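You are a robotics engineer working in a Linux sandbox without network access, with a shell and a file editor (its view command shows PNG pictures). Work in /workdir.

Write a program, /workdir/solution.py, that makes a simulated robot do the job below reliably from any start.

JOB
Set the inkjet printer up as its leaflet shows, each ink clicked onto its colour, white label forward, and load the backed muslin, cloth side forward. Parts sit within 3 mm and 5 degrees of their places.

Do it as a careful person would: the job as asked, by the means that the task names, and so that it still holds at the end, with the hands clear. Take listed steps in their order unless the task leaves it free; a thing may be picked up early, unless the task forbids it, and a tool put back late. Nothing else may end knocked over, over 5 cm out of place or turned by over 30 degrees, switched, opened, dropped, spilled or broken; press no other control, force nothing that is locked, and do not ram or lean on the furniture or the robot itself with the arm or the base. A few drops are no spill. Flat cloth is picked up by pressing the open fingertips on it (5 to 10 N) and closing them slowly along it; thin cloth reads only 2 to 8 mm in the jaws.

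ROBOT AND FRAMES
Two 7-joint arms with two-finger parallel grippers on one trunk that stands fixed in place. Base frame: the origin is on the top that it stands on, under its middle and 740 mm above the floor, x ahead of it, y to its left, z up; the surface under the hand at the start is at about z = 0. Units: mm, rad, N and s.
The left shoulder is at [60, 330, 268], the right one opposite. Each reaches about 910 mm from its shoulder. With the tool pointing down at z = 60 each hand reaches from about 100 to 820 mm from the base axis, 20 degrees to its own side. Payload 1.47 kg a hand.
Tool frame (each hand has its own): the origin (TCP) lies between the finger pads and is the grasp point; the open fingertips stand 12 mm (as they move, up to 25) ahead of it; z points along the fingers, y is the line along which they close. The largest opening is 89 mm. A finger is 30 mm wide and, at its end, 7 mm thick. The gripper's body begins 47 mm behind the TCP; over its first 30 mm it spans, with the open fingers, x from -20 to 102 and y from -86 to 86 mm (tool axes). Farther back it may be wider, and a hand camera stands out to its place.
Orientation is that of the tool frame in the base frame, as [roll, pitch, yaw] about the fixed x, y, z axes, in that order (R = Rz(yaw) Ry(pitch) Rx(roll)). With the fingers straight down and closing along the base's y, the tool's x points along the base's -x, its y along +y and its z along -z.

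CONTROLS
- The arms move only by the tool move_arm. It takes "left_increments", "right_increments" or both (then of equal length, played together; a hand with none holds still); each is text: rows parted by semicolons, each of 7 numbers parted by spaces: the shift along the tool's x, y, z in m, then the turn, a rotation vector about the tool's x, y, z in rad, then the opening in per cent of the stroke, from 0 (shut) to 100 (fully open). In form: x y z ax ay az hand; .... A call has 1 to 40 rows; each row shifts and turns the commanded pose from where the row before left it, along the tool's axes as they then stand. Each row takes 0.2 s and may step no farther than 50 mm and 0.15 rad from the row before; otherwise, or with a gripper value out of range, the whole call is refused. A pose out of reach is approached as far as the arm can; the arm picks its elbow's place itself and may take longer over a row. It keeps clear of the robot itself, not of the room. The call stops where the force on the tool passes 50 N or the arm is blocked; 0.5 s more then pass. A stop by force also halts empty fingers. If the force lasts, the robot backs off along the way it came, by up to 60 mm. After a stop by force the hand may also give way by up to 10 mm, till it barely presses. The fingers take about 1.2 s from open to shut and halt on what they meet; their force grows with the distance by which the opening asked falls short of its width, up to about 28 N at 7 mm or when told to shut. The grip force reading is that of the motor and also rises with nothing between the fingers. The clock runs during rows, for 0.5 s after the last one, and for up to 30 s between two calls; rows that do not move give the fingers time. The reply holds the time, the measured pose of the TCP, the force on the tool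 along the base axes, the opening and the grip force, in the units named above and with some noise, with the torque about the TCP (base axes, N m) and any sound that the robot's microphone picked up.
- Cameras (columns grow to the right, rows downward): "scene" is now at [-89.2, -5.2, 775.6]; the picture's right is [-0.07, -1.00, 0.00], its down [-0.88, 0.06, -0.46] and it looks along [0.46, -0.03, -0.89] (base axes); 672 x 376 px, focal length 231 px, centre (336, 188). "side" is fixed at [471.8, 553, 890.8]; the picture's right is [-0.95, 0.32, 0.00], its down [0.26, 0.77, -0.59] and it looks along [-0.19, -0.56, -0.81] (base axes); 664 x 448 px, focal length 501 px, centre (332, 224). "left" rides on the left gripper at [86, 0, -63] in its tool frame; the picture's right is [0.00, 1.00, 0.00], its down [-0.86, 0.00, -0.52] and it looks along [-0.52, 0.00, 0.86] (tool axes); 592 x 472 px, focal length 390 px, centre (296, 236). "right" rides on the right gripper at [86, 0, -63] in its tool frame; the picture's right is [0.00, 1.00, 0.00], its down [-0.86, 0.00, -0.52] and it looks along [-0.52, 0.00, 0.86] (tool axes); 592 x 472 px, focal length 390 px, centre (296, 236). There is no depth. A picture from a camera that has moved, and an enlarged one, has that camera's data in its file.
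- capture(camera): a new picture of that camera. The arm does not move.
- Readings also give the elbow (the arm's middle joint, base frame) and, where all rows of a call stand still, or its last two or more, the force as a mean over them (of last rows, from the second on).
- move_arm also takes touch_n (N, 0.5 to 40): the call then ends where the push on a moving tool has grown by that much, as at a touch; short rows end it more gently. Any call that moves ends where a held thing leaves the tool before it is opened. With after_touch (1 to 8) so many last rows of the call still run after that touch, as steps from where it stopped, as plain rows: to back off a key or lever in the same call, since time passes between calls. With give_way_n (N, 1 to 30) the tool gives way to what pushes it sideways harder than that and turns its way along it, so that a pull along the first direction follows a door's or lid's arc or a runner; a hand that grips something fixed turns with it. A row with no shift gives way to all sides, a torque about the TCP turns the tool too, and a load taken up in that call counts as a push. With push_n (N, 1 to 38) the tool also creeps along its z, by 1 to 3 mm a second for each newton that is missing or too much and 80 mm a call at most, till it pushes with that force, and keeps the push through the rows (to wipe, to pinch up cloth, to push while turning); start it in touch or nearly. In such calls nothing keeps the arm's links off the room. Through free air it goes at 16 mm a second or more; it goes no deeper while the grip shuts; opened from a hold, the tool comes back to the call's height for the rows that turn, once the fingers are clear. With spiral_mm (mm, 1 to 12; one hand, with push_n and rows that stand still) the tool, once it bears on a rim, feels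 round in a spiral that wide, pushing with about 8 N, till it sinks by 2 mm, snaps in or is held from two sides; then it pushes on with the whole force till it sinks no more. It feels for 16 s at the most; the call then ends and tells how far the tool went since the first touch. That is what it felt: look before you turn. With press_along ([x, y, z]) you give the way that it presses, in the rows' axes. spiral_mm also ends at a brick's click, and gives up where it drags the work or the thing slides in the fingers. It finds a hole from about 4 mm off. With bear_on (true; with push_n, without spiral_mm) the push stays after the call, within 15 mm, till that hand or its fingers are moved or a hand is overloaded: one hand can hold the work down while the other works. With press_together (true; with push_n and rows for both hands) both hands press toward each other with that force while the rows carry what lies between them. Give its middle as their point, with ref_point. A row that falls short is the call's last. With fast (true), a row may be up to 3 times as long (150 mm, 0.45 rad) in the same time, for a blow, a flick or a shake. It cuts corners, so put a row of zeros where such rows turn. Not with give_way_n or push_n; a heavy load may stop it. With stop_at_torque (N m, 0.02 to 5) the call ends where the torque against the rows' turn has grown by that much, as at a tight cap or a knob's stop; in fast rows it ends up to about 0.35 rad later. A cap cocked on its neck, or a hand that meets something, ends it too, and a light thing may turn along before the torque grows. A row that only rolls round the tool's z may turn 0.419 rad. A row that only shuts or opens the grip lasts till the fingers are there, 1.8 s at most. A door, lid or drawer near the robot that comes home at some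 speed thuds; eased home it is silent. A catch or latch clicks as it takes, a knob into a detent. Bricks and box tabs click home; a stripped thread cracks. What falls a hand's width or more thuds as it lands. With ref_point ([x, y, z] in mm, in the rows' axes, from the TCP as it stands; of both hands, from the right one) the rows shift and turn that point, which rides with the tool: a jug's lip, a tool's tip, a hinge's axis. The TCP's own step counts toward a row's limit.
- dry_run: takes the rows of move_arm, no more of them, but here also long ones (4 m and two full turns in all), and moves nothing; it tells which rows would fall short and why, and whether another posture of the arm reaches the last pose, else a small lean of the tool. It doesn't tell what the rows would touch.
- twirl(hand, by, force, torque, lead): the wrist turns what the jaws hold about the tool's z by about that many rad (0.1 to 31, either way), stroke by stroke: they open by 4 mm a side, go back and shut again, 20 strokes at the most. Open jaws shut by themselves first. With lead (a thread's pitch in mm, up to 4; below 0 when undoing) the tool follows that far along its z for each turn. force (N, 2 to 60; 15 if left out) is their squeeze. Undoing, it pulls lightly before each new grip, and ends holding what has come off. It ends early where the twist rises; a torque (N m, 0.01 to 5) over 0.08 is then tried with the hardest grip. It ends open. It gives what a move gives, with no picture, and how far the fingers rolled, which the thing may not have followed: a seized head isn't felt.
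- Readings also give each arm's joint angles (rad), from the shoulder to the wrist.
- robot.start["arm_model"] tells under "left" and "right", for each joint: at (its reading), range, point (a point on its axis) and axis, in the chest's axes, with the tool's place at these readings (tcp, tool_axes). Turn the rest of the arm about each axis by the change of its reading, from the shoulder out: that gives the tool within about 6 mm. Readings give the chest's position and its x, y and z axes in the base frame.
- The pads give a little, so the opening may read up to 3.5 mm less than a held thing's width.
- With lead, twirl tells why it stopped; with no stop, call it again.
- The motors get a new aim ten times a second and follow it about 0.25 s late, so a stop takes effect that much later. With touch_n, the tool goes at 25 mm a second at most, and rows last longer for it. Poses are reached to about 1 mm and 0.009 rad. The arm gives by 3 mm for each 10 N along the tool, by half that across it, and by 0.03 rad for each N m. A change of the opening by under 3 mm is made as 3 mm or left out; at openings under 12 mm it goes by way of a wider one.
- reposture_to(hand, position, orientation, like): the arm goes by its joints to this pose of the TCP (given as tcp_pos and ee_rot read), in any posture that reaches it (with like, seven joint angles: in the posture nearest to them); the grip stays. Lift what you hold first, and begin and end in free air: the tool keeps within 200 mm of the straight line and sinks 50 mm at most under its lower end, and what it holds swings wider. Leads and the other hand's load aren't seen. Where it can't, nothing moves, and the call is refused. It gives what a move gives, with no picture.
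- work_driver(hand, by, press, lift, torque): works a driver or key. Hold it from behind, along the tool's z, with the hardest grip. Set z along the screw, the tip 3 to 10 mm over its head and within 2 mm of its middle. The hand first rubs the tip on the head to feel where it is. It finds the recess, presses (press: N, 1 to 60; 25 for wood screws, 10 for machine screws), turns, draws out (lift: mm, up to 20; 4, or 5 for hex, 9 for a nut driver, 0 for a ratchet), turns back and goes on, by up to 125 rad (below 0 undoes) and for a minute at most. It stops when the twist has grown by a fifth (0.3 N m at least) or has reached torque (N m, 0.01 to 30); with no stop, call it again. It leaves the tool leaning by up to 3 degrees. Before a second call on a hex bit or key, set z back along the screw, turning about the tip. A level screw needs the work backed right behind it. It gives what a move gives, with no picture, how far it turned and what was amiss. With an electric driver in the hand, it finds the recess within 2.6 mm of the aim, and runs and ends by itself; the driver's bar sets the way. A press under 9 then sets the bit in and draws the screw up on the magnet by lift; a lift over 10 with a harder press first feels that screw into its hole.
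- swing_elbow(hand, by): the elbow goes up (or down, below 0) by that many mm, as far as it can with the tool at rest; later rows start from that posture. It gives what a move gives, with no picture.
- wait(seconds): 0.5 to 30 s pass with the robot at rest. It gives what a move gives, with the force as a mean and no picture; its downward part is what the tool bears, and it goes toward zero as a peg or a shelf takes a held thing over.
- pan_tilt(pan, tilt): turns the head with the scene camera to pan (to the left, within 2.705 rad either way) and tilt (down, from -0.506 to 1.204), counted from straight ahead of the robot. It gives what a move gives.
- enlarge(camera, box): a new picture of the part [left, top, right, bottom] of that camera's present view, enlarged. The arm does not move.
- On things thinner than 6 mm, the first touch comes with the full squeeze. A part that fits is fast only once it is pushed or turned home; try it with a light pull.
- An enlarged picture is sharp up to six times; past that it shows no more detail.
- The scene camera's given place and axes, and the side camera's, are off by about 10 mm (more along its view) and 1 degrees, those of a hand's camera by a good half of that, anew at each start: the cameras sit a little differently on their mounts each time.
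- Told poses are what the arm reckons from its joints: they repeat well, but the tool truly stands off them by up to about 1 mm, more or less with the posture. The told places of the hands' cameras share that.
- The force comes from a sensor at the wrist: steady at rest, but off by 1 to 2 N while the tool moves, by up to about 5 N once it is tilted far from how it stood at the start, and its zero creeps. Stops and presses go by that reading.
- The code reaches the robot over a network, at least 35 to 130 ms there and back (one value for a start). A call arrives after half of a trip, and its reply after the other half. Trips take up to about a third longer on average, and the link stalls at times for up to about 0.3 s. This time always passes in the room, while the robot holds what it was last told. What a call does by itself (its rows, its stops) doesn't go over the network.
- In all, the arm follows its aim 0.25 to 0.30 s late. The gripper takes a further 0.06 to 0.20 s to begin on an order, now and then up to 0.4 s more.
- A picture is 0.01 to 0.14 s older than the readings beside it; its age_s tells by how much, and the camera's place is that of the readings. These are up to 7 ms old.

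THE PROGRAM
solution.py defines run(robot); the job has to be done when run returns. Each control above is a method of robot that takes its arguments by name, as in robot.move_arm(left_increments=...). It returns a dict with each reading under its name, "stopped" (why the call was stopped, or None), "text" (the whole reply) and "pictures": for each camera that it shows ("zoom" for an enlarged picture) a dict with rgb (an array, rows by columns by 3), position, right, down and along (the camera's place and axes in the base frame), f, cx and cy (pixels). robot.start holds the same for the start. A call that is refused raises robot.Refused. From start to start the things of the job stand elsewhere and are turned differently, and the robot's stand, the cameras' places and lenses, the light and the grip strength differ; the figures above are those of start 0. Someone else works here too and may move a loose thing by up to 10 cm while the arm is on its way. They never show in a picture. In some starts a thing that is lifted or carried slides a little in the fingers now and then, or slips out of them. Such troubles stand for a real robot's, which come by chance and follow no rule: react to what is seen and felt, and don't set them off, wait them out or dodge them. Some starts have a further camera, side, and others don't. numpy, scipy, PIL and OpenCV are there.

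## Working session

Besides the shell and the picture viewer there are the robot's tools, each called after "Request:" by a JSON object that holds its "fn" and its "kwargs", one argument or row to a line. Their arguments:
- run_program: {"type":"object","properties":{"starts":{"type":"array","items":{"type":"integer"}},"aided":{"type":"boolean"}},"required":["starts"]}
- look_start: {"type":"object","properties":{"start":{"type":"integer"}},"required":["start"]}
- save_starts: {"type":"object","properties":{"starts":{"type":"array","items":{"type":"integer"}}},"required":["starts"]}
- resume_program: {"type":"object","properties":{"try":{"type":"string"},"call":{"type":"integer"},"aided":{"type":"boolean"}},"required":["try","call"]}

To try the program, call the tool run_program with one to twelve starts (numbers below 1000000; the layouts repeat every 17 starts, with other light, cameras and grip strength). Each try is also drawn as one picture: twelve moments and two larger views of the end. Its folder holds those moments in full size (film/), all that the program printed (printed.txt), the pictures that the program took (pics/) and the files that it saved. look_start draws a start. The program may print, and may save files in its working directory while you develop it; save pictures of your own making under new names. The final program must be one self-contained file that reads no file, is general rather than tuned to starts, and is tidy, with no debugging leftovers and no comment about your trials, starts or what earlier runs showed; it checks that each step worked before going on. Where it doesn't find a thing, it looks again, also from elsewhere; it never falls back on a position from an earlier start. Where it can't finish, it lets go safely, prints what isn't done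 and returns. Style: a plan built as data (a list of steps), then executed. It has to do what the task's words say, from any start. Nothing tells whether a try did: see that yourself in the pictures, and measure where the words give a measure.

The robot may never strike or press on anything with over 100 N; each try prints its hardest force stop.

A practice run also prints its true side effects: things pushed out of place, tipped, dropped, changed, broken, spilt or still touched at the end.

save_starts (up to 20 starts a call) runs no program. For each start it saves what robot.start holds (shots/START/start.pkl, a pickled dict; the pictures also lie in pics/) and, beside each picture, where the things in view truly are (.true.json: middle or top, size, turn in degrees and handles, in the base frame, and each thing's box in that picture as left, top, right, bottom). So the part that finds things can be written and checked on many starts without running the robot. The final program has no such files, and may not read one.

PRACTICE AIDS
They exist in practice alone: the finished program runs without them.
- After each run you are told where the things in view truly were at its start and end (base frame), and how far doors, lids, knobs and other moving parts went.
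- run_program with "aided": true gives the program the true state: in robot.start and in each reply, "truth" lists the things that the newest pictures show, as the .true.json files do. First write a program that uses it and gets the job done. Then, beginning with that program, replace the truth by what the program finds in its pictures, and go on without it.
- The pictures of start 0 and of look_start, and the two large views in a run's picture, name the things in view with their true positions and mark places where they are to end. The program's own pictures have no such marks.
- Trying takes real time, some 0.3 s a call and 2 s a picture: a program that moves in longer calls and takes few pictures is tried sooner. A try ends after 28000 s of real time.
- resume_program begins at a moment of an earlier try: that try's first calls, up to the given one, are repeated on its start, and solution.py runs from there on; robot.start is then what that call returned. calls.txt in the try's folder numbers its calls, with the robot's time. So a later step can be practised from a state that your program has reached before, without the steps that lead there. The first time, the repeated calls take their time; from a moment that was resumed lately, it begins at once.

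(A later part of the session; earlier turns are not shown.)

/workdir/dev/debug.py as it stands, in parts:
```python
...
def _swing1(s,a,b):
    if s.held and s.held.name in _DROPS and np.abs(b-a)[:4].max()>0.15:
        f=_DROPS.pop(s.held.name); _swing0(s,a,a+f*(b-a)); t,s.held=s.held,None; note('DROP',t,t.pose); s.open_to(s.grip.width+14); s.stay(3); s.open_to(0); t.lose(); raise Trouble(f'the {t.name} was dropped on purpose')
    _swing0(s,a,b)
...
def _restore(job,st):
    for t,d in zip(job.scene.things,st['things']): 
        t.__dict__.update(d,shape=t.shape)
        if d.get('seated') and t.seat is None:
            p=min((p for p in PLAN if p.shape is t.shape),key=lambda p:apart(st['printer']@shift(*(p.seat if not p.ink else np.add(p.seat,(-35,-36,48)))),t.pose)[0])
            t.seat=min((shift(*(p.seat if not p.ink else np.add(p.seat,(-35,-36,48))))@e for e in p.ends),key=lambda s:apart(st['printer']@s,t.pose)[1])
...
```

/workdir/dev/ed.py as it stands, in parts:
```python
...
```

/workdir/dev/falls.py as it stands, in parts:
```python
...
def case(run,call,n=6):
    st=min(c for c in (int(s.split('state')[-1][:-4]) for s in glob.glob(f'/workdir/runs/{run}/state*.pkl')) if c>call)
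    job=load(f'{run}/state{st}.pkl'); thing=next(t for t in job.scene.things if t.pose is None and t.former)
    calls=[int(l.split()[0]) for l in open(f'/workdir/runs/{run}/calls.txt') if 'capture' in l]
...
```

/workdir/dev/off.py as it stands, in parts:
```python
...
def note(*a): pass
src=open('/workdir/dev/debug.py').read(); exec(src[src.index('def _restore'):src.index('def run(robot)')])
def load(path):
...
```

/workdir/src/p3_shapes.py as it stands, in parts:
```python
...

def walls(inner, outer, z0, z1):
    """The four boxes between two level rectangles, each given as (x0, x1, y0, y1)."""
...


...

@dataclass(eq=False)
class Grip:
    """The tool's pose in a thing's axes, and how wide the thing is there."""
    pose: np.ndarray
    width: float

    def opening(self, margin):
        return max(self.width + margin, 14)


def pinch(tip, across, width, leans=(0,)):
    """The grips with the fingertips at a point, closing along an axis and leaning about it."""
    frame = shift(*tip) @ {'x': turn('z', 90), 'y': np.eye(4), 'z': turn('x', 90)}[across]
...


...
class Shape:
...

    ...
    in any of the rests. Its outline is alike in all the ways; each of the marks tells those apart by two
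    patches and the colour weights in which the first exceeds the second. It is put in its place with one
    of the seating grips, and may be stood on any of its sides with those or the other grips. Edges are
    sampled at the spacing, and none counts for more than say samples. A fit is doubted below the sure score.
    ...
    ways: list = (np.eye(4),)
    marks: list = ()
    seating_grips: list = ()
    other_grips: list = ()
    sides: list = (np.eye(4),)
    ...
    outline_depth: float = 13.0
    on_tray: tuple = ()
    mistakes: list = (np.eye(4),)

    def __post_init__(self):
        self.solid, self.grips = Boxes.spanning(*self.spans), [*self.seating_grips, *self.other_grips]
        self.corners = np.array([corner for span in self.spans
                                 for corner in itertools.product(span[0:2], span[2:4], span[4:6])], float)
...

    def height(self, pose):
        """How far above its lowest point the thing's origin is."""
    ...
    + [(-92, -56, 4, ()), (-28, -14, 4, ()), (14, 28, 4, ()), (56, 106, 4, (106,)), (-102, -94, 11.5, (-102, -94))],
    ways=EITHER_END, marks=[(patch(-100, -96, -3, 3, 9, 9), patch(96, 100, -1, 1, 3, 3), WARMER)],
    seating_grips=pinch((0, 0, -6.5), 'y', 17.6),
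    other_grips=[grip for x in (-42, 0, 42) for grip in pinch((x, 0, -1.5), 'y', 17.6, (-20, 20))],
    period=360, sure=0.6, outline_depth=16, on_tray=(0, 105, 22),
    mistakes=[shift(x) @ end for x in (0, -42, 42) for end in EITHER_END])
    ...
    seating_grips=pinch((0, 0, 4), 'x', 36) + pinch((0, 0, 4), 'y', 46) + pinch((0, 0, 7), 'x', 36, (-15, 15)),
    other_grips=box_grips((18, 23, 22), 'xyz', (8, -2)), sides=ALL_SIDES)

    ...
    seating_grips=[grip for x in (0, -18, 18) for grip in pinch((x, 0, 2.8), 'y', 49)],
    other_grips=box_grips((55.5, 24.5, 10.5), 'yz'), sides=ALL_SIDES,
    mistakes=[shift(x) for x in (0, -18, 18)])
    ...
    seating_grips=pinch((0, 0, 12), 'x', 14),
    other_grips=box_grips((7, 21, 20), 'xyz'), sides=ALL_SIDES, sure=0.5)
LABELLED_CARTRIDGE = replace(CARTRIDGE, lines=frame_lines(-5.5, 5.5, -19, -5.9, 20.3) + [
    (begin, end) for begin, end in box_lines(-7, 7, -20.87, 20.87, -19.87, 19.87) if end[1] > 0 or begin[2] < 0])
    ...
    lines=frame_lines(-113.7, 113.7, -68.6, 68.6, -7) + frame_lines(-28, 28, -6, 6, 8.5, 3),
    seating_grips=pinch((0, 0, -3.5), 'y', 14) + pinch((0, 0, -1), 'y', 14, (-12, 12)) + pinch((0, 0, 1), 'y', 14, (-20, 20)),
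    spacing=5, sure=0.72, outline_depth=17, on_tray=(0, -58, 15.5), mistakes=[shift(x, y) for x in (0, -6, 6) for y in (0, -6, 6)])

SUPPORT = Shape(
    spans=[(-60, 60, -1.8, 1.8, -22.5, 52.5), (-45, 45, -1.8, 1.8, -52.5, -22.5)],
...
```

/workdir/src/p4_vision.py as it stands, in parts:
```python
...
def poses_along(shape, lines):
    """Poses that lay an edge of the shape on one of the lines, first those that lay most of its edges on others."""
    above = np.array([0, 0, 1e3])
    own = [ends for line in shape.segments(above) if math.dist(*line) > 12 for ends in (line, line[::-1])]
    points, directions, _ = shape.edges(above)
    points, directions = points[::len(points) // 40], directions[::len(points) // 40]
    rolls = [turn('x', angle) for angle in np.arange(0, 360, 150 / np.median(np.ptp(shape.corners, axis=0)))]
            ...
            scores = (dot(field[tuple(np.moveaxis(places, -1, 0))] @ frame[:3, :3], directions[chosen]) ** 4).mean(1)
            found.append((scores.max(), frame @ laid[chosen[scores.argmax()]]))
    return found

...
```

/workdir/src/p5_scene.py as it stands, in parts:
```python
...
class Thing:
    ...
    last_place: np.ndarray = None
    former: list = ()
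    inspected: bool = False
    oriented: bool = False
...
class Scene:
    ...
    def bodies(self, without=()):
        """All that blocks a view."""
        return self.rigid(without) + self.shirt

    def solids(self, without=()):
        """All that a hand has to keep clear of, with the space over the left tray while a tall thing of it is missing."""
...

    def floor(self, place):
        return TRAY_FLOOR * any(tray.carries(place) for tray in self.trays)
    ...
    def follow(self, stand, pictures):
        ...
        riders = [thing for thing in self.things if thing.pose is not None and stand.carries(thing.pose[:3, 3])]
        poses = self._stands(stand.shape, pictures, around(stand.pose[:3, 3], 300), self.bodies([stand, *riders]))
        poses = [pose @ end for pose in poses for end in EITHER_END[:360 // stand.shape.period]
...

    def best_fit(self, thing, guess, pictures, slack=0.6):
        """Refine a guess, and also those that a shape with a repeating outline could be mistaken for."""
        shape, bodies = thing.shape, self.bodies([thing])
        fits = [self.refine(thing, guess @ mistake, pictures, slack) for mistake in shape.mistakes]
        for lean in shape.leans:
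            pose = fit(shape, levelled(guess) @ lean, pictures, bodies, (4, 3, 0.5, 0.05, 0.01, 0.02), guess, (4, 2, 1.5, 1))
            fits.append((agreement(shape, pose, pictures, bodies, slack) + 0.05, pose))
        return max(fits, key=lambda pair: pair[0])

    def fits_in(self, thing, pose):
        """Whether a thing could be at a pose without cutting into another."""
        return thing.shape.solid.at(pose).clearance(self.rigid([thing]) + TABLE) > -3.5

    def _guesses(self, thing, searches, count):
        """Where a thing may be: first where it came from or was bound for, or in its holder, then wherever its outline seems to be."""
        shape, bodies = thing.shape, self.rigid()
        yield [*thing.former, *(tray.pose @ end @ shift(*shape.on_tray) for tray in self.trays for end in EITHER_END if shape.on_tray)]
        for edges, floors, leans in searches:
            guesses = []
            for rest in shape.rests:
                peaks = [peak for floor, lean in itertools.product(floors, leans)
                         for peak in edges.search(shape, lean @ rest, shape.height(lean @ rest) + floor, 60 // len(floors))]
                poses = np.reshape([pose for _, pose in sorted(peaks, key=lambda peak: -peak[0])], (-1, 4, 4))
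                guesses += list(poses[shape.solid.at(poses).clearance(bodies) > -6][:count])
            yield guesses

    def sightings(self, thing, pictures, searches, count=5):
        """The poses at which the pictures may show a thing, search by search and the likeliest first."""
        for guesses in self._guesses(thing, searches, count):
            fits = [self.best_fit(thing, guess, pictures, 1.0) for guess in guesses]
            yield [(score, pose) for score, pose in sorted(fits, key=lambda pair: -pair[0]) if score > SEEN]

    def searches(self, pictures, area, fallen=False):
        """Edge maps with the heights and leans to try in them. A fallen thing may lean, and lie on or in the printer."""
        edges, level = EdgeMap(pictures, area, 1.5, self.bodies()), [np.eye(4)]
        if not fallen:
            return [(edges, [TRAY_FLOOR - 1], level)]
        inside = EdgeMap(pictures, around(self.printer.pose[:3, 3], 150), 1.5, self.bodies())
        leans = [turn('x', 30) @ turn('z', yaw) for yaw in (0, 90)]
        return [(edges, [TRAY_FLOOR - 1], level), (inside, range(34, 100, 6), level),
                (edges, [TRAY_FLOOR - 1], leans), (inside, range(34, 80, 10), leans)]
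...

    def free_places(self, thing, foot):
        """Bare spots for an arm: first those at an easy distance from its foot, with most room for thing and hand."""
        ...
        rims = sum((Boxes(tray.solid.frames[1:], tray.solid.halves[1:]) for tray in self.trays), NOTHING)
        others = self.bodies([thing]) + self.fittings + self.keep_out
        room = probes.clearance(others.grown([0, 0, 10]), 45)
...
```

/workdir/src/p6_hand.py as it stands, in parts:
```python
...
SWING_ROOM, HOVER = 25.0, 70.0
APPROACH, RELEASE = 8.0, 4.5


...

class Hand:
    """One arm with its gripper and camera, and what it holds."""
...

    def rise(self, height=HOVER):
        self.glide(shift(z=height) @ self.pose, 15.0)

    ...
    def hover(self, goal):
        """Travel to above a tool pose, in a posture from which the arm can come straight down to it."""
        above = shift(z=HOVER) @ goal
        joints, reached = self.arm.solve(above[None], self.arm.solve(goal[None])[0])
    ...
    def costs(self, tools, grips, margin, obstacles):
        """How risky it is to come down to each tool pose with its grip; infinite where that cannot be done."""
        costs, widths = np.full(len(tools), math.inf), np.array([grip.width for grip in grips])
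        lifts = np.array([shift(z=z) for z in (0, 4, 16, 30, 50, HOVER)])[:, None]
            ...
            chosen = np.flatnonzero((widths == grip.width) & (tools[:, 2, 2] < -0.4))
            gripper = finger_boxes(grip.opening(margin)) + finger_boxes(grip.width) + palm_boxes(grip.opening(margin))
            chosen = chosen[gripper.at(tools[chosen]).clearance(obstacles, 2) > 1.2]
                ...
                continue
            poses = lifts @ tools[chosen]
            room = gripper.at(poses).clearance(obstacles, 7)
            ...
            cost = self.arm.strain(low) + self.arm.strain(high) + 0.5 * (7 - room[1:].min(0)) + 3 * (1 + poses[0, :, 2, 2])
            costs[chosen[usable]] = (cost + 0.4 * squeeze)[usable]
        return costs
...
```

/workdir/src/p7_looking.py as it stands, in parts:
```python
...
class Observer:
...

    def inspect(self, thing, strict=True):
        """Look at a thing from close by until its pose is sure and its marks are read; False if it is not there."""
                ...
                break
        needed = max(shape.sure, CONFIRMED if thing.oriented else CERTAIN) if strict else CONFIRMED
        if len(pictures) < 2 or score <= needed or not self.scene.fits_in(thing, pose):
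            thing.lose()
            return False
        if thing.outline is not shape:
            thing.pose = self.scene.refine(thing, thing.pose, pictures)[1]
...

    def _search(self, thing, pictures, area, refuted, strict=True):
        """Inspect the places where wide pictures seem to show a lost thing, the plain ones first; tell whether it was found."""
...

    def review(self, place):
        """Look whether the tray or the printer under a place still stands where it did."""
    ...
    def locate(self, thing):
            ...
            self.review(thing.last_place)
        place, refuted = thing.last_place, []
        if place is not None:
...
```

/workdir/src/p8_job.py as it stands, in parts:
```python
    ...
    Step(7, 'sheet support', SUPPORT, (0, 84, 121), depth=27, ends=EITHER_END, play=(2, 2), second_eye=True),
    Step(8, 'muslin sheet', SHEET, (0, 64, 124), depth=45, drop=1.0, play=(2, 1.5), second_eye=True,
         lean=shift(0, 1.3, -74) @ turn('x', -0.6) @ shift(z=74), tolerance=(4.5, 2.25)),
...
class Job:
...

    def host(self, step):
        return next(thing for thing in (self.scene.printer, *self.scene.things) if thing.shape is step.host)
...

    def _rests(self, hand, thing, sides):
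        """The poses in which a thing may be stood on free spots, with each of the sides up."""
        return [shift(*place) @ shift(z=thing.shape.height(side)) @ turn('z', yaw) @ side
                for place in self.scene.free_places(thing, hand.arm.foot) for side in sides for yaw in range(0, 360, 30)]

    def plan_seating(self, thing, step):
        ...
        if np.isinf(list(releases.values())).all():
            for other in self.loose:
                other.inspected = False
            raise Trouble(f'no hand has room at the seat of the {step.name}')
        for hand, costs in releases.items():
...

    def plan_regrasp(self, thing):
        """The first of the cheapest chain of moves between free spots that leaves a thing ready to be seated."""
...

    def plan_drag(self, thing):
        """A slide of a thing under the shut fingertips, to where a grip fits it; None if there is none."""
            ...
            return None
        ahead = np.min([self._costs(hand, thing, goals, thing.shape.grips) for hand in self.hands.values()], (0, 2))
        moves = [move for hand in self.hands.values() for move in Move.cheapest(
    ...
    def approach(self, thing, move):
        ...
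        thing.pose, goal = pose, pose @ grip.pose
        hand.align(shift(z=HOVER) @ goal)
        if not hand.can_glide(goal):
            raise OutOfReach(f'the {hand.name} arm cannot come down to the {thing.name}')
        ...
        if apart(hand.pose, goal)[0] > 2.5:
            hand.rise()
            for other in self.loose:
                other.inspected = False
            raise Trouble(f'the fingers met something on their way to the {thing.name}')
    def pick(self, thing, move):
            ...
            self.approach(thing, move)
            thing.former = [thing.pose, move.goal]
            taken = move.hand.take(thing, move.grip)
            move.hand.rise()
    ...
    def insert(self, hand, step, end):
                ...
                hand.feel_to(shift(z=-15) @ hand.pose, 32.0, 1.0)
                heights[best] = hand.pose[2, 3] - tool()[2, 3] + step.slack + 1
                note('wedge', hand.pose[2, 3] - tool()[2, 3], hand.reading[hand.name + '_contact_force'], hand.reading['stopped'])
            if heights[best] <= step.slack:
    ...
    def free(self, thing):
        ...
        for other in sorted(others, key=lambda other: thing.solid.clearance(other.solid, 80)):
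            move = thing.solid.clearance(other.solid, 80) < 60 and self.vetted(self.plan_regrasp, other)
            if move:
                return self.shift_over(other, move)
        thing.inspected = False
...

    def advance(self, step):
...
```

View /workdir/view/m.png

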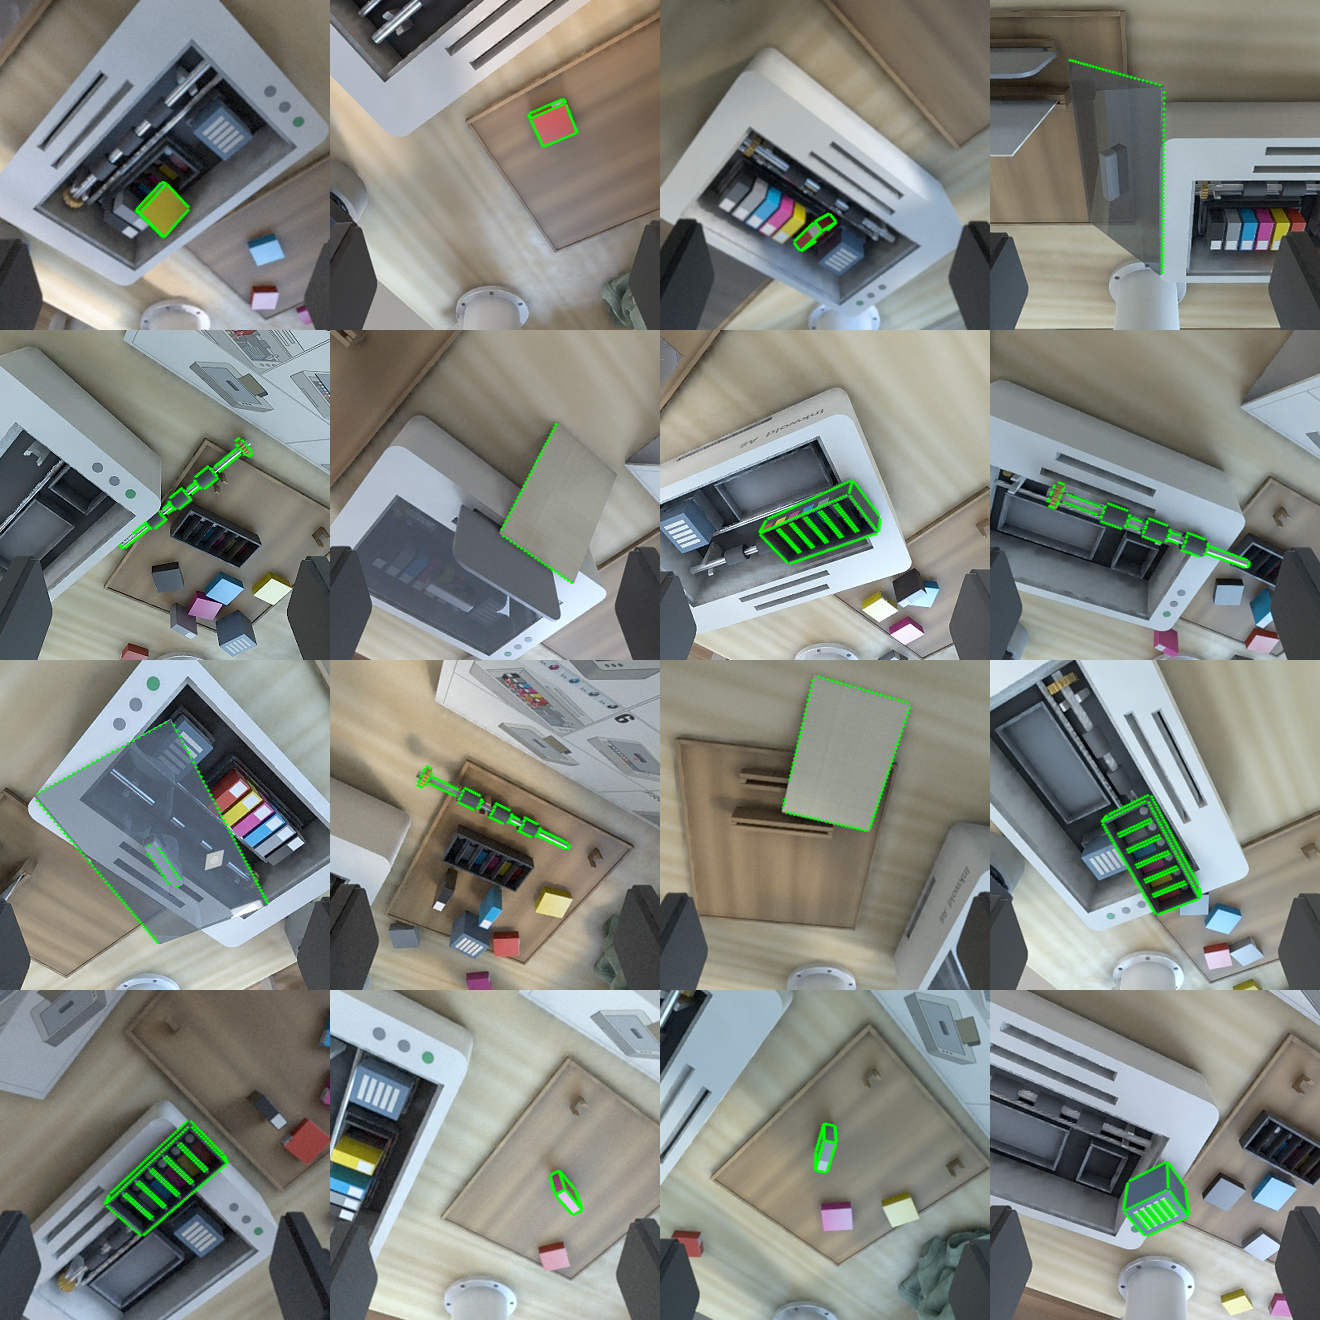

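```bash
cd /workdir; cat > /tmp/e.py <<'E'
exec(open('/workdir/dev/ed.py').read())
# ---- shapes
between(3,'@dataclass(eq=False)\nclass Grip:','def pinch(','''@dataclass(eq=False)
class Grip:
    """The tool's pose in a thing's axes, and how wide the thing is there. A makeshift grip is one for tight spots."""
    pose: np.ndarray
    width: float
    makeshift: bool = False

    def opening(self, margin):
        return max(self.width + (min(margin, 5.5) if self.makeshift and self.width > 12 else margin), 14)


''')
sub(3,'''@dataclass(eq=False)
class Shape:''','''def makeshift_grips(span, axes, bites, leans=range(0, 360, 15)):
    """Grips all round the edges and corners of a box, with the fingertips reaching so far onto its faces."""
    low, high = np.reshape(span, (3, 2)).T
    grips = []
    for across, lean in itertools.product(axes, leans):
        axis, frame = 'xyz'.index(across), pinch((0, 0, 0), across, 0, [lean])[0].pose[:3, :3]
        face = np.array(list(itertools.product(*(
            [(low[k] + high[k]) / 2] if k == axis else np.linspace(low[k], high[k], 25) for k in range(3))))) @ frame
        for side, bite in itertools.product(np.linspace(face[:, 0].min() + 1, face[:, 0].max() - 1, 7), bites):
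            strip = face[np.abs(face[:, 0] - side) < 14]
            tip = min(strip[:, 2].min() + bite, strip[:, 2].max() - 2.5)
            if np.ptp(strip[strip[:, 2] <= max(tip, strip[:, 2].min()), 0]) > 10:
                grips += pinch(frame @ [side, face[0, 1], tip], across, high[axis] - low[axis], [lean])
    return [replace(grip, makeshift=True) for grip in grips]


@dataclass(eq=False)
class Shape:''')
sub(3,'''    patches and the colour weights in which the first exceeds the second. It is put in its place with one
''','''    patches and the colour weights in which the first exceeds the second; no mark tells the idle turns apart. It is put in its place with one
''')
sub(3,'''    marks: list = ()
''','''    marks: list = ()
    idle_turns: list = (np.eye(4),)
''')
sub(3,'''        self.solid, self.grips = Boxes.spanning(*self.spans), [*self.seating_grips, *self.other_grips]
''','''        self.solid = Boxes.spanning(*self.spans)
        self.seating_grips, self.other_grips = self._graspable(self.seating_grips), self._graspable(self.other_grips)
        self.grips = self.seating_grips + self.other_grips
''')
sub(3,'''    def height(self, pose):''','''    def _graspable(self, grips):
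        """The grips in which the thing leaves room for the gripper's body."""
        return [grip for grip in grips if not grip.makeshift or palm_boxes(grip.width).at(grip.pose).clearance(self.solid) > 3]

    def height(self, pose):''')
sub(3,'''    seating_grips=pinch((0, 0, -6.5), 'y', 17.6),
''','''    idle_turns=[turn('x', angle) for angle in range(0, 360, 3)],
    seating_grips=pinch((0, 0, -6.5), 'y', 17.6) + [
        replace(grip, pose=turn('x', roll) @ grip.pose, makeshift=True) for roll in (0, -20, 20) for x in range(-60, 61, 20)
        for lean in range(-45, 46, 15) for grip in pinch((x, 0, -5.5 + 0.1 * abs(lean)), 'y', 17.6, [lean])],
''')
sub(3,'''other_grips=box_grips((18, 23, 22), 'xyz', (8, -2)), sides''','''other_grips=box_grips((18, 23, 22), 'xyz', (8, -2)) + makeshift_grips((-18, 18, -23, 23, -22, 22), 'xyz', (12,)),
    sides''')
sub(3,'''    ways=EITHER_END,
    marks=[(patch(x - 3''','''    ways=[*EITHER_END, turn('x', 180), turn('y', 180)],
    marks=[(patch(x - 3''')
sub(3,'''other_grips=box_grips((55.5, 24.5, 10.5), 'yz'), sides''','''other_grips=box_grips((55.5, 24.5, 10.5), 'yz') + makeshift_grips((-55.5, 55.5, -24.5, 24.5, -11, 10.5), 'yz', (10, 16)),
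    sides''')
sub(3,'''other_grips=box_grips((7, 21, 20), 'xyz'), sides''','''other_grips=box_grips((7, 21, 20), 'xyz') + makeshift_grips((-7, 7, -21, 21, -20, 20), 'xyz', (8, 14)),
    sides''')
sub(3,'''LABELLED_CARTRIDGE = replace(CARTRIDGE, lines=frame_lines(-5.5, 5.5, -19, -5.9, 20.3) + [''','''LABELLED_CARTRIDGE = Shape(CARTRIDGE.spans, frame_lines(-5.5, 5.5, -19, -5.9, 20.3) + [''')
sub(3,'''pinch((0, 0, 1), 'y', 14, (-20, 20)),
''','''pinch((0, 0, 1), 'y', 14, (-20, 20))
    + makeshift_grips((-28, 28, -7, 7, -7, 8.7), 'y', (12,), range(-45, 46, 15)),
''')
between(3,'SUPPORT = Shape(',None,'''ON_RACK = list(itertools.product((0, -8, 8), (0, -5, 5, -10, 10)))
SUPPORT = Shape(
    spans=[(-60, 60, -1.8, 1.8, -22.5, 52.5), (-45, 45, -1.8, 1.8, -52.5, -22.5)],
    lines=mirrored((0, 52.5, 46, 52.5), (60, -22, 60, 38), thickness=3.6),
    seating_grips=pinch((0, 0, 34), 'y', 3.6) + pinch((42, 0, 36), 'y', 3.6, (30, 45)) + pinch((-42, 0, 36), 'y', 3.6, (-30, -45))
    + makeshift_grips((-56, 56, -1.8, 1.8, -22.5, 48.5), 'y', (16,), range(-90, 91, 15)),
    rests=(), sides=(), spacing=4, on_tray=[(x, 105 + y, 58.5) for x, y in ON_RACK])

SHEET = Shape(
    spans=[(-52.5, 52.5, -0.65, 0.65, -74, 74)],
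    lines=[((-52.5, 0, 74), (52.5, 0, 74))] + [((x, 0, -44), (x, 0, 74)) for x in (-52.5, 52.5)],
    ways=EITHER_END, marks=[(patch(-40, 40, -1, -1, 45, 66), patch(-40, 40, 1, 1, 45, 66), 5 * GREENER)],
    idle_turns=[np.eye(4), turn('y', 180)],
    leans=[shift(z=-74) @ turn('x', angle) @ shift(z=74) for angle in (0, -2, 2, -4, 4)],
    seating_grips=pinch((0, 0, 57), 'y', 1.3) + makeshift_grips((-52.5, 52.5, -0.65, 0.65, -74, 74), 'y', (12, 20)),
    rests=(), sides=(), spacing=5, on_tray=[(x, 55 + y, 80) for x, y in ON_RACK])

FALLEN = {
    COVER: Shape(COVER.spans, box_lines(-113.7, 113.7, -68.6, 68.6, -9.4, -6.6) + box_lines(-28, 28, -6.8, 6.8, -6.5, 8.5), spacing=5),
    SUPPORT: Shape(SUPPORT.spans, SUPPORT.lines + mirrored((0, -52.5, 45, -52.5), (45, -52.5, 45, -22.5), thickness=3.6), spacing=4),
    SHEET: Shape(SHEET.spans, box_lines(-52.5, 52.5, -0.5, 0.5, -74, 74), spacing=5)}
''')
sub(3,'''def walls(''','''def mirrored(*lines, thickness):
    """Edges of an upright plate, each given as (x0, z0, x1, z1), on both its faces and to both sides of its middle."""
    return [((side * x0, y, z0), (side * x1, y, z1))
            for y in (-thickness / 2, thickness / 2) for side in (-1, 1) for x0, z0, x1, z1 in lines]


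def walls(''')
sub(3,'on_tray=(0, 105, 22)','on_tray=[(0, 105, 22)]'); sub(3,'on_tray=(0, -58, 15.5)','on_tray=[(0, -58, 15.5)]'); sub(3,'on_tray: tuple','on_tray: list')
# ---- vision
sub(4,'''scores.argmax()]]))
    return found''','''scores.argmax()]]))
    return [pose for _, pose in sorted(found, key=lambda pair: -pair[0])]''')
sub(4,'''    above = np.array([0, 0, 1e3])
    own =''','''    if not len(lines):
        return []
    above = np.array([0, 0, 1e3])
    own =''')
sub(4,'points[::len(points) // 40], directions[::len(points) // 40]','points[::len(points) // 50 + 1], directions[::len(points) // 50 + 1]')
# ---- scene
sub(5,'''    former: list = ()
''','')
sub(5,'return self.rigid(without) + self.shirt','return self.rigid(without) + self.shirt + self.fittings')
between(5,'    def solids(self','    def floor(','''    def known(self, without=()):
        """All that is known to fill space."""
        return sum((tray.solid for tray in self.trays), self.bodies(without) + self.keep_out + TABLE)

    def solids(self, without=()):
        """All that a hand has to keep clear of, with the space over the left tray while a tall thing of it is missing."""
        missing = any(thing.pose is None and not thing.fallen for thing in self.things if not thing.shape.rests)
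        return self.known(without) + (OVER_TRAY.at(self.trays[-1].pose) if self.trays and missing else NOTHING)

''')
sub(5,'''        poses = self._stands(stand.shape, pictures, around(stand.pose[:3, 3], 300), self.bodies([stand, *riders]))''','''        poses = self._stands(stand.shape, pictures, around(stand.pose[:3, 3], 300), self.rigid([stand, *riders]) + self.shirt)''')
between(5,'    def best_fit(','    def free_places(','''    def best_fit(self, thing, guess, pictures, slack=0.6):
        """Refine a guess, and also those that a shape with a repeating outline could be mistaken for."""
        shape, bodies = thing.shape, self.bodies([thing])
        guess = max((guess @ idle for idle in shape.idle_turns), key=lambda pose: pose[2, 2])
        fits = [self.refine(thing, guess @ mistake, pictures, slack) for mistake in shape.mistakes]
        for lean in shape.leans if guess[2, 2] > 0.98 else ():
            pose = fit(shape, levelled(guess) @ lean, pictures, bodies, (4, 3, 0.5, 0.05, 0.01, 0.02), guess, (4, 2, 1.5, 1))
            fits.append((agreement(shape, pose, pictures, bodies, slack) + 0.05, pose))
        return max(fits, key=lambda pair: pair[0])

    def fits_in(self, thing, pose, give=3.5):
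        """Whether a thing could be at a pose without cutting into another."""
        return thing.shape.solid.at(pose).clearance(self.rigid([thing]) + TABLE) > -give

    def tumbled_guesses(self, thing, pictures, area):
        """Where a thing may lie any way up, going by the edges that nothing known accounts for: one guess at a time."""
        tried = []
        for pose in poses_along(thing.outline, floating_edges(pictures, area, self.known())):
            if len(tried) < 6 and self.fits_in(thing, pose, 7) and all(apart(pose, other)[0] > 6 for other in tried):
                tried.append(pose)
                yield [pose]

    def level_guesses(self, shape, edges, count):
        """Where a thing may be in its holder, and then where its outline seems to lie on a tray or the worktop."""
        yield [tray.pose @ end @ shift(*place) for tray in self.trays for end in EITHER_END for place in shape.on_tray]
        guesses = []
        for rest in shape.rests:
            poses = np.reshape([pose for _, pose in edges.search(shape, rest, shape.height(rest) + TRAY_FLOOR - 1, 60)], (-1, 4, 4))
            guesses += list(poses[shape.solid.at(poses).clearance(self.rigid()) > -6][:count])
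        yield guesses

    def sightings(self, thing, guesses, pictures):
        """The poses near some guesses at which the pictures may show a thing, with their scores and the likeliest first."""
        fits = [self.best_fit(thing, guess, pictures, 1.0) for guess in guesses]
        return [(score, pose) for score, pose in sorted(fits, key=lambda pair: -pair[0]) if score > SEEN]

    def spot_all(self, pictures):
        """Give each thing the best pose that pictures of the whole worktop offer."""
        edges = EdgeMap(pictures, WORKTOP, 1.5, self.bodies())
        for shape in (SHEET, SUPPORT, ROLLER, HEAD, PAD, COVER, CARTRIDGE):
            lost = [thing for thing in self.things if thing.shape is shape]
            for guesses in self.level_guesses(shape, edges, len(lost) + 4):
                for score, pose in self.sightings(lost[0], guesses, pictures):
                    if lost and self.fits_in(lost[0], pose):
                        lost.pop(0).pose = pose
                        note('spotted', pose, score)
                if not lost:
                    break

''')
sub(5,'def free_places(self, thing, foot):','def free_places(self, thing, foot, shunned=NOTHING):')
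sub(5,'others = self.bodies([thing]) + self.fittings + self.keep_out','others = self.bodies([thing]) + self.keep_out + shunned')
# ---- hands
sub(6,'''class Hand:''','''def raised(tools, height):
    """Tool poses drawn up so far, as steeply as the fingers can go without leaving the faces of what they straddle."""
    across, ahead, result = tools[..., :3, 1], tools[..., :3, 2], tools.copy()
    result[..., :3, 3] += height * unit([0, 0, 1] - across * across[..., 2:] - ahead * np.abs(across[..., 2:]))
    return result


class Hand:''')
sub(6,'''                thing.lose()
                raise''','''                thing.lose()
                thing.fallen = True
                raise''')
sub(6,'''    def rise(self, height=HOVER):
        self.glide(shift(z=height) @ self.pose, 15.0)''','''    def rise(self):
        self.glide(shift(z=HOVER) @ self.pose if self.held else raised(self.pose, HOVER), 15.0)''')
sub(6,'above = shift(z=HOVER) @ goal','above = raised(goal, HOVER)')
between(6,'        costs, widths = np.full','            gripper = finger_boxes(grip.op','''        costs, kinds = np.full(len(tools), math.inf), np.array([(grip.width, grip.makeshift) for grip in grips])
        for grip in {(grip.width, grip.makeshift): grip for grip in grips}.values():
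            steep = tools[:, 2, 2] < (0.05 if grip.makeshift else -0.4)
            chosen = np.flatnonzero((kinds == (grip.width, grip.makeshift)).all(1) & steep)
''')
sub(6,'poses = lifts @ tools[chosen]','poses = np.array([raised(tools[chosen], height) for height in (0, 4, 16, 30, 50, HOVER)])')
sub(6,'(cost + 0.4 * squeeze)[usable]','(cost + 0.4 * squeeze + MAKESHIFT_COST * grip.makeshift)[usable]')
sub(6,'APPROACH, RELEASE = 8.0, 4.5','APPROACH, RELEASE = 8.0, 4.5\nMAKESHIFT_COST = 10')
# ---- looking
sub(7,'def inspect(self, thing, strict=True):','def inspect(self, thing, needed=None):')
sub(7,'needed = max(shape.sure, CONFIRMED if thing.oriented else CERTAIN) if strict else CONFIRMED','needed = needed or max(shape.sure, CONFIRMED if thing.oriented else CERTAIN)')
between(7,'    def _search(','    def review(','''    def _search(self, thing, place, refuted, needed):
        """Inspect the poses at which pictures of a place seem to show a lost thing, the plain ones first; tell whether it was found."""
        scene, area, doubtful = self.scene, around(place, 230), []
        hand = self.hands_for(place)[0]
        pictures = [picture for side in (-120, -60, 0, 60, 120)
                    for picture in self.overview(hand, (*place[:2], 30), side, 400, (10, 20, 30))]
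        if len(pictures) < 3:
            return False

        def confirmed(sightings):
            for score, pose in [pair for pair in sightings if scene.fits_in(thing, pair[1])][:3]:
                if all(np.linalg.norm(pose[:3, 3] - other) > 8 for other in refuted):
                    note('spotted', thing, pose, score)
                    refuted.append(pose[:3, 3])
                    thing.pose = pose
                    if self.inspect(thing, needed):
                        return True
            return False

        searches = [scene.level_guesses(thing.shape, EdgeMap(pictures, area, 1.5, scene.bodies()), 5),
                    scene.tumbled_guesses(thing, pictures, area)]
        for guesses in itertools.chain(*searches[::-1 if thing.fallen else 1]):
            sightings = scene.sightings(thing, guesses, pictures)
            doubtful += [pair for pair in sightings if pair[0] <= CERTAIN]
            if confirmed([pair for pair in sightings if pair[0] > CERTAIN]):
                return True
        return confirmed(sorted(doubtful, key=lambda pair: -pair[0]))

''')
between(7,'        place, refuted = thing.last_place, []',None,'''        right, left = (tray.pose[:3, 3] for tray in self.scene.trays)
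        home = thing.last_place
        if home is None:
            home = left if thing.shape in FALLEN else right
        places = [np.array([x, y, 0]) for x in (170, 380) for y in np.linspace(right[1] - 190, left[1] + 60, 5)]
        places = sorted((place for place in places if math.dist(place[:2], home[:2]) > 110), key=lambda place: math.dist(place, home))
        refuted, needed = [], max(thing.shape.sure, CERTAIN)
        if not (any(self._search(thing, place, refuted, needed) for place in (home, *places[:5]))
                or self._search(thing, home, [], CONFIRMED)):
            thing.last_place = home
            raise Lost(f'the {thing.name} was not found')
''')
# ---- job
sub(8,'''depth=45, drop=1.0, play=(2, 1.5), second_eye=True,''','''depth=45, ends=SHEET.idle_turns, drop=1.0, play=(2, 1.5), second_eye=True,''')
sub(8,'''    def _rests(self, hand, thing, sides):''','''    def _rests(self, hand, thing, sides, shunned=NOTHING):''')
sub(8,'self.scene.free_places(thing, hand.arm.foot) for','self.scene.free_places(thing, hand.arm.foot, shunned) for')
between(8,'    def plan_regrasp(','    def plan_drag(','''    def plan_regrasp(self, thing, shunned=NOTHING):
        """The first of the cheapest chain of moves between free spots that leaves a thing ready to be seated."""
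        shape, moves = thing.shape, []
        makeshift = np.array([grip.makeshift for grip in shape.grips])
        for hand in self.observer.hands_for(thing.pose[:3, 3]):
            picks = self._costs(hand, thing, [thing.pose], shape.grips)[0]
            spare = [k for k in np.argsort(picks) if makeshift[k] and picks[k] < picks[~makeshift].min() + MAKESHIFT_COST]
            chosen = [*np.flatnonzero(~makeshift), *spare[::len(spare) // 40 + 1]]
            grips, picks = [shape.grips[k] for k in chosen], picks[chosen]
            for sides in (shape.sides[:1], shape.sides) if np.isfinite(picks).any() else ():
                rests = [rest for rest in self._rests(hand, thing, sides, shunned) if max(apart(rest, thing.pose)) > 20]
                if not rests or any(move.cost < FAIR_COST for move in moves):
                    break
                costs = self._costs(hand, thing, rests, grips) + 1
                ahead = costs[:, np.less(chosen, len(shape.seating_grips))].min(1, keepdims=True)
                for _ in range(2):
                    ahead = np.minimum(ahead, (costs + (costs + ahead).min(0)).min(1, keepdims=True))
                moves += Move.cheapest(hand, grips, rests, picks + costs + ahead)
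        return min(moves, key=lambda move: move.cost, default=None)

''')
sub(8,'''        ahead = np.min([self._costs(hand, thing, goals, thing.shape.grips) for hand''','''        ordinary = [grip for grip in thing.shape.grips if not grip.makeshift]
        ahead = np.min([self._costs(hand, thing, goals, ordinary) for hand''')
sub(8,'hand.align(shift(z=HOVER) @ goal)\n        if not hand.can_glide','hand.align(raised(goal, HOVER))\n        if not hand.can_glide')
sub(8,'''            thing.former = [thing.pose, move.goal]
''','')
sub(8,'''                hand.rise()
                raise Trouble(f'something is in the way of the {step.name}')''','''                hand.rise()
                self.doubt_all()
                raise Trouble(f'something is in the way of the {step.name}')''')
sub(8,'''            for other in self.loose:
                other.inspected = False
''','''            self.doubt_all()
''',0)
sub(8,'''    def host(self, step):''','''    def doubt_all(self):
        for thing in self.loose:
            thing.inspected = False

    def host(self, step):''')
sub(8,'''self.vetted(self.plan_regrasp, other)''','''self.vetted(self.plan_regrasp, other, thing.solid.grown(50))''')
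sub(8,'''        thing.inspected = False
        raise Trouble(f'no grip fits''','''        self.doubt_all()
        raise Trouble(f'no grip fits''')
sub(8,'move = thing.oriented and not intruders and','move = (thing.oriented or not thing.shape.sides) and not intruders and')
sub(8,'''heights[best] = hand.pose[2, 3] - tool()[2, 3] + step.slack + 1
''','''heights[best] = hand.pose[2, 3] - tool()[2, 3] + step.slack + (1 if attempt == 0 else -0.5)
''')
sub(8,'if moves[step] > 14:','if moves[step] > 18:')
sub('/workdir/dev/debug.py',"t.lose(); raise Trouble(f'the {t.name} was dropped","t.lose(); t.fallen=True; raise Trouble(f'the {t.name} was dropped")
sub('/workdir/dev/debug.py',"        t.__dict__.update(d,shape=t.shape)\n","        t.__dict__.update(d,shape=t.shape)\n        if d.get('former') and t.pose is None: t.fallen=True\n")
sub('/workdir/dev/falls.py',"t.pose is None and t.former","t.pose is None and t.fallen")
E
python3 /tmp/e.py; cat > /tmp/a.py <<'E'
t=__import__('time').process_time()
exec(open('/workdir/dev/falls.py').read())
print('load',time.process_time()-t,{n:(len(s.seating_grips),len(s.other_grips)) for n,s in dict(ro=ROLLER,pad=PAD,he=HEAD,ca=CARTRIDGE,co=COVER,su=SUPPORT,sh=SHEET).items()})
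ims=[]; out={}
for run,call in CASES:
    job,th,pics=case(run,call); t=time.process_time(); sc=job.scene
    for k,g in enumerate(sc.tumbled_guesses(th,pics,around(th.last_place,230))):
        s=sc.sightings(th,g,pics)
        if s and s[0][0]>CERTAIN and sc.fits_in(th,s[0][1]): break
    s,P=s[0]; out[run,call]=P
    print(run,call,th.name,k,'%.2f'%s,P[:3,3].round(),P[2,:3].round(2),'t %.0f'%(time.process_time()-t))
    ims.append(overlay(pics[4],[(th.outline,P)],sc.bodies(),crop=((*th.last_place[:2],40),190),scale=250))
show(ims,6); pickle.dump(out,open('/tmp/found.pkl','wb'))
E
python3 /tmp/a.py
```

```text
load 1.689326489 {'ro': (276, 12), 'pad': (8, 1168), 'he': (6, 1168), 'ca': (2, 1880), 'co': (106, 0), 'su': (158, 0), 'sh': (538, 0)}
037_start17 665 ink cartridge 0 0.85 [274. -80.  77.] [ 0.83 -0.55 -0.11] t 7
037_start24 1401 ink cartridge 0 0.81 [304. -58.  13.] [ 1.  0. -0.] t 6
037_start24 1514 ink cartridge 0 0.76 [275. 182.  54.] [-0.58  0.01  0.81] t 8
037_start35 1136 cover 0 0.81 [315. 365.  59.] [-0.    0.68  0.73] t 17
037_start39 203 feed roller 0 0.73 [ 395. -118.   14.] [ 0. -0.  1.] t 10
037_start47 1339 muslin sheet 0 0.87 [ 426. -102.   54.] [-0.   -0.69  0.72] t 7
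037_start48 299 print head 0 0.87 [339. -39.  97.] [ 0.23 -0.05  0.97] t 16
037_start50 205 feed roller 0 0.85 [399. -86. 105.] [-0. -0.  1.] t 9
037_start51 1199 cover 0 0.82 [321.  23. 104.] [-0. -0.  1.] t 19
037_start52 195 feed roller 1 0.73 [443. -66.  19.] [-0.1   0.02  1.  ] t 9
037_start58 1666 muslin sheet 0 0.90 [491. 421.  17.] [-0.   -0.98  0.21] t 5
037_start62 363 print head 0 0.76 [238. -49.  98.] [ 0.23 -0.01  0.97] t 14
037_start37 375 print head 0 0.79 [346.  56. 107.] [-0.  0.  1.] t 12
037_start51 893 ink cartridge 0 0.87 [ 341. -305.   26.] [-0. -0.  1.] t 8
037_start58 963 ink cartridge 0 0.78 [367. -70.  27.] [ 0. -1.  0.] t 6
037_start47 267 waste pad 0 0.95 [ 294. -200.  118.] [ 0. -0.  1.] t 13
```

```bash
cd /workdir && ls && wc -l src/* && cat dev/opts.txt && cat dev/plan.sh && cat dev/build.py && cat dev/stub.py && ls runs | tail -20
```

```text
dev
pics
runs
shots
solution.py
src
start0
view
   141 src/p1_geometry.py
   136 src/p2_arm.py
   254 src/p3_shapes.py
   346 src/p4_vision.py
   251 src/p5_scene.py
   316 src/p6_hand.py
   225 src/p7_looking.py
   507 src/p8_job.py
  2176 total
dict(cpu=900,troubles=12,drops={
17:{'muslin sheet':.3},24:{'sheet support':.4},35:{'cover':.5},
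37:{'print head':.5,'muslin sheet':.6},39:{'feed roller':.5,'sheet support':.7},47:{'waste pad':.8,'muslin sheet':.9},48:{'print head':.85,'sheet support':.15},
50:{'feed roller':.8,'cover':.2},51:{'print head':.2,'cover':.8},58:{'ink cartridge':.8,'muslin sheet':.12},52:{'feed roller':.2,'cover':.65},62:{'print head':.65,'sheet support':.95}})
export OMP_NUM_THREADS=1 OPENBLAS_NUM_THREADS=1; cd /workdir; (python3 dev/t_plan.py 0 1 2 3 4 5 6 7 8 > /tmp/a.txt 2>&1 &  python3 dev/t_plan.py 9 10 11 12 13 14 15 16 > /tmp/b.txt 2>&1; wait); cat /tmp/a.txt /tmp/b.txt
import glob,re,sys
text=''.join(open(f).read() for f in sorted(glob.glob('/workdir/src/p*.py')))
text=''.join(l for l in text.splitlines(True) if not l.strip().startswith('note('))
compile(text,'solution.py','exec')
open(sys.argv[1] if len(sys.argv)>1 else '/workdir/solution.py','w').write(text)
print(len(text.splitlines()),'lines; longest',max(map(len,text.splitlines())))
import glob
for f in sorted(glob.glob('/workdir/src/p*.py'))+['/workdir/dev/debug.py']: exec(compile(open(f).read(),f,'exec'))
034_start42
034_start43
034_start44
034_start45
034_start46
034_start49
035_start17
036_start24
037_start17
037_start24
037_start35
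037_start37
037_start39
037_start47
037_start48
037_start50
037_start51
037_start52
037_start58
037_start62
```

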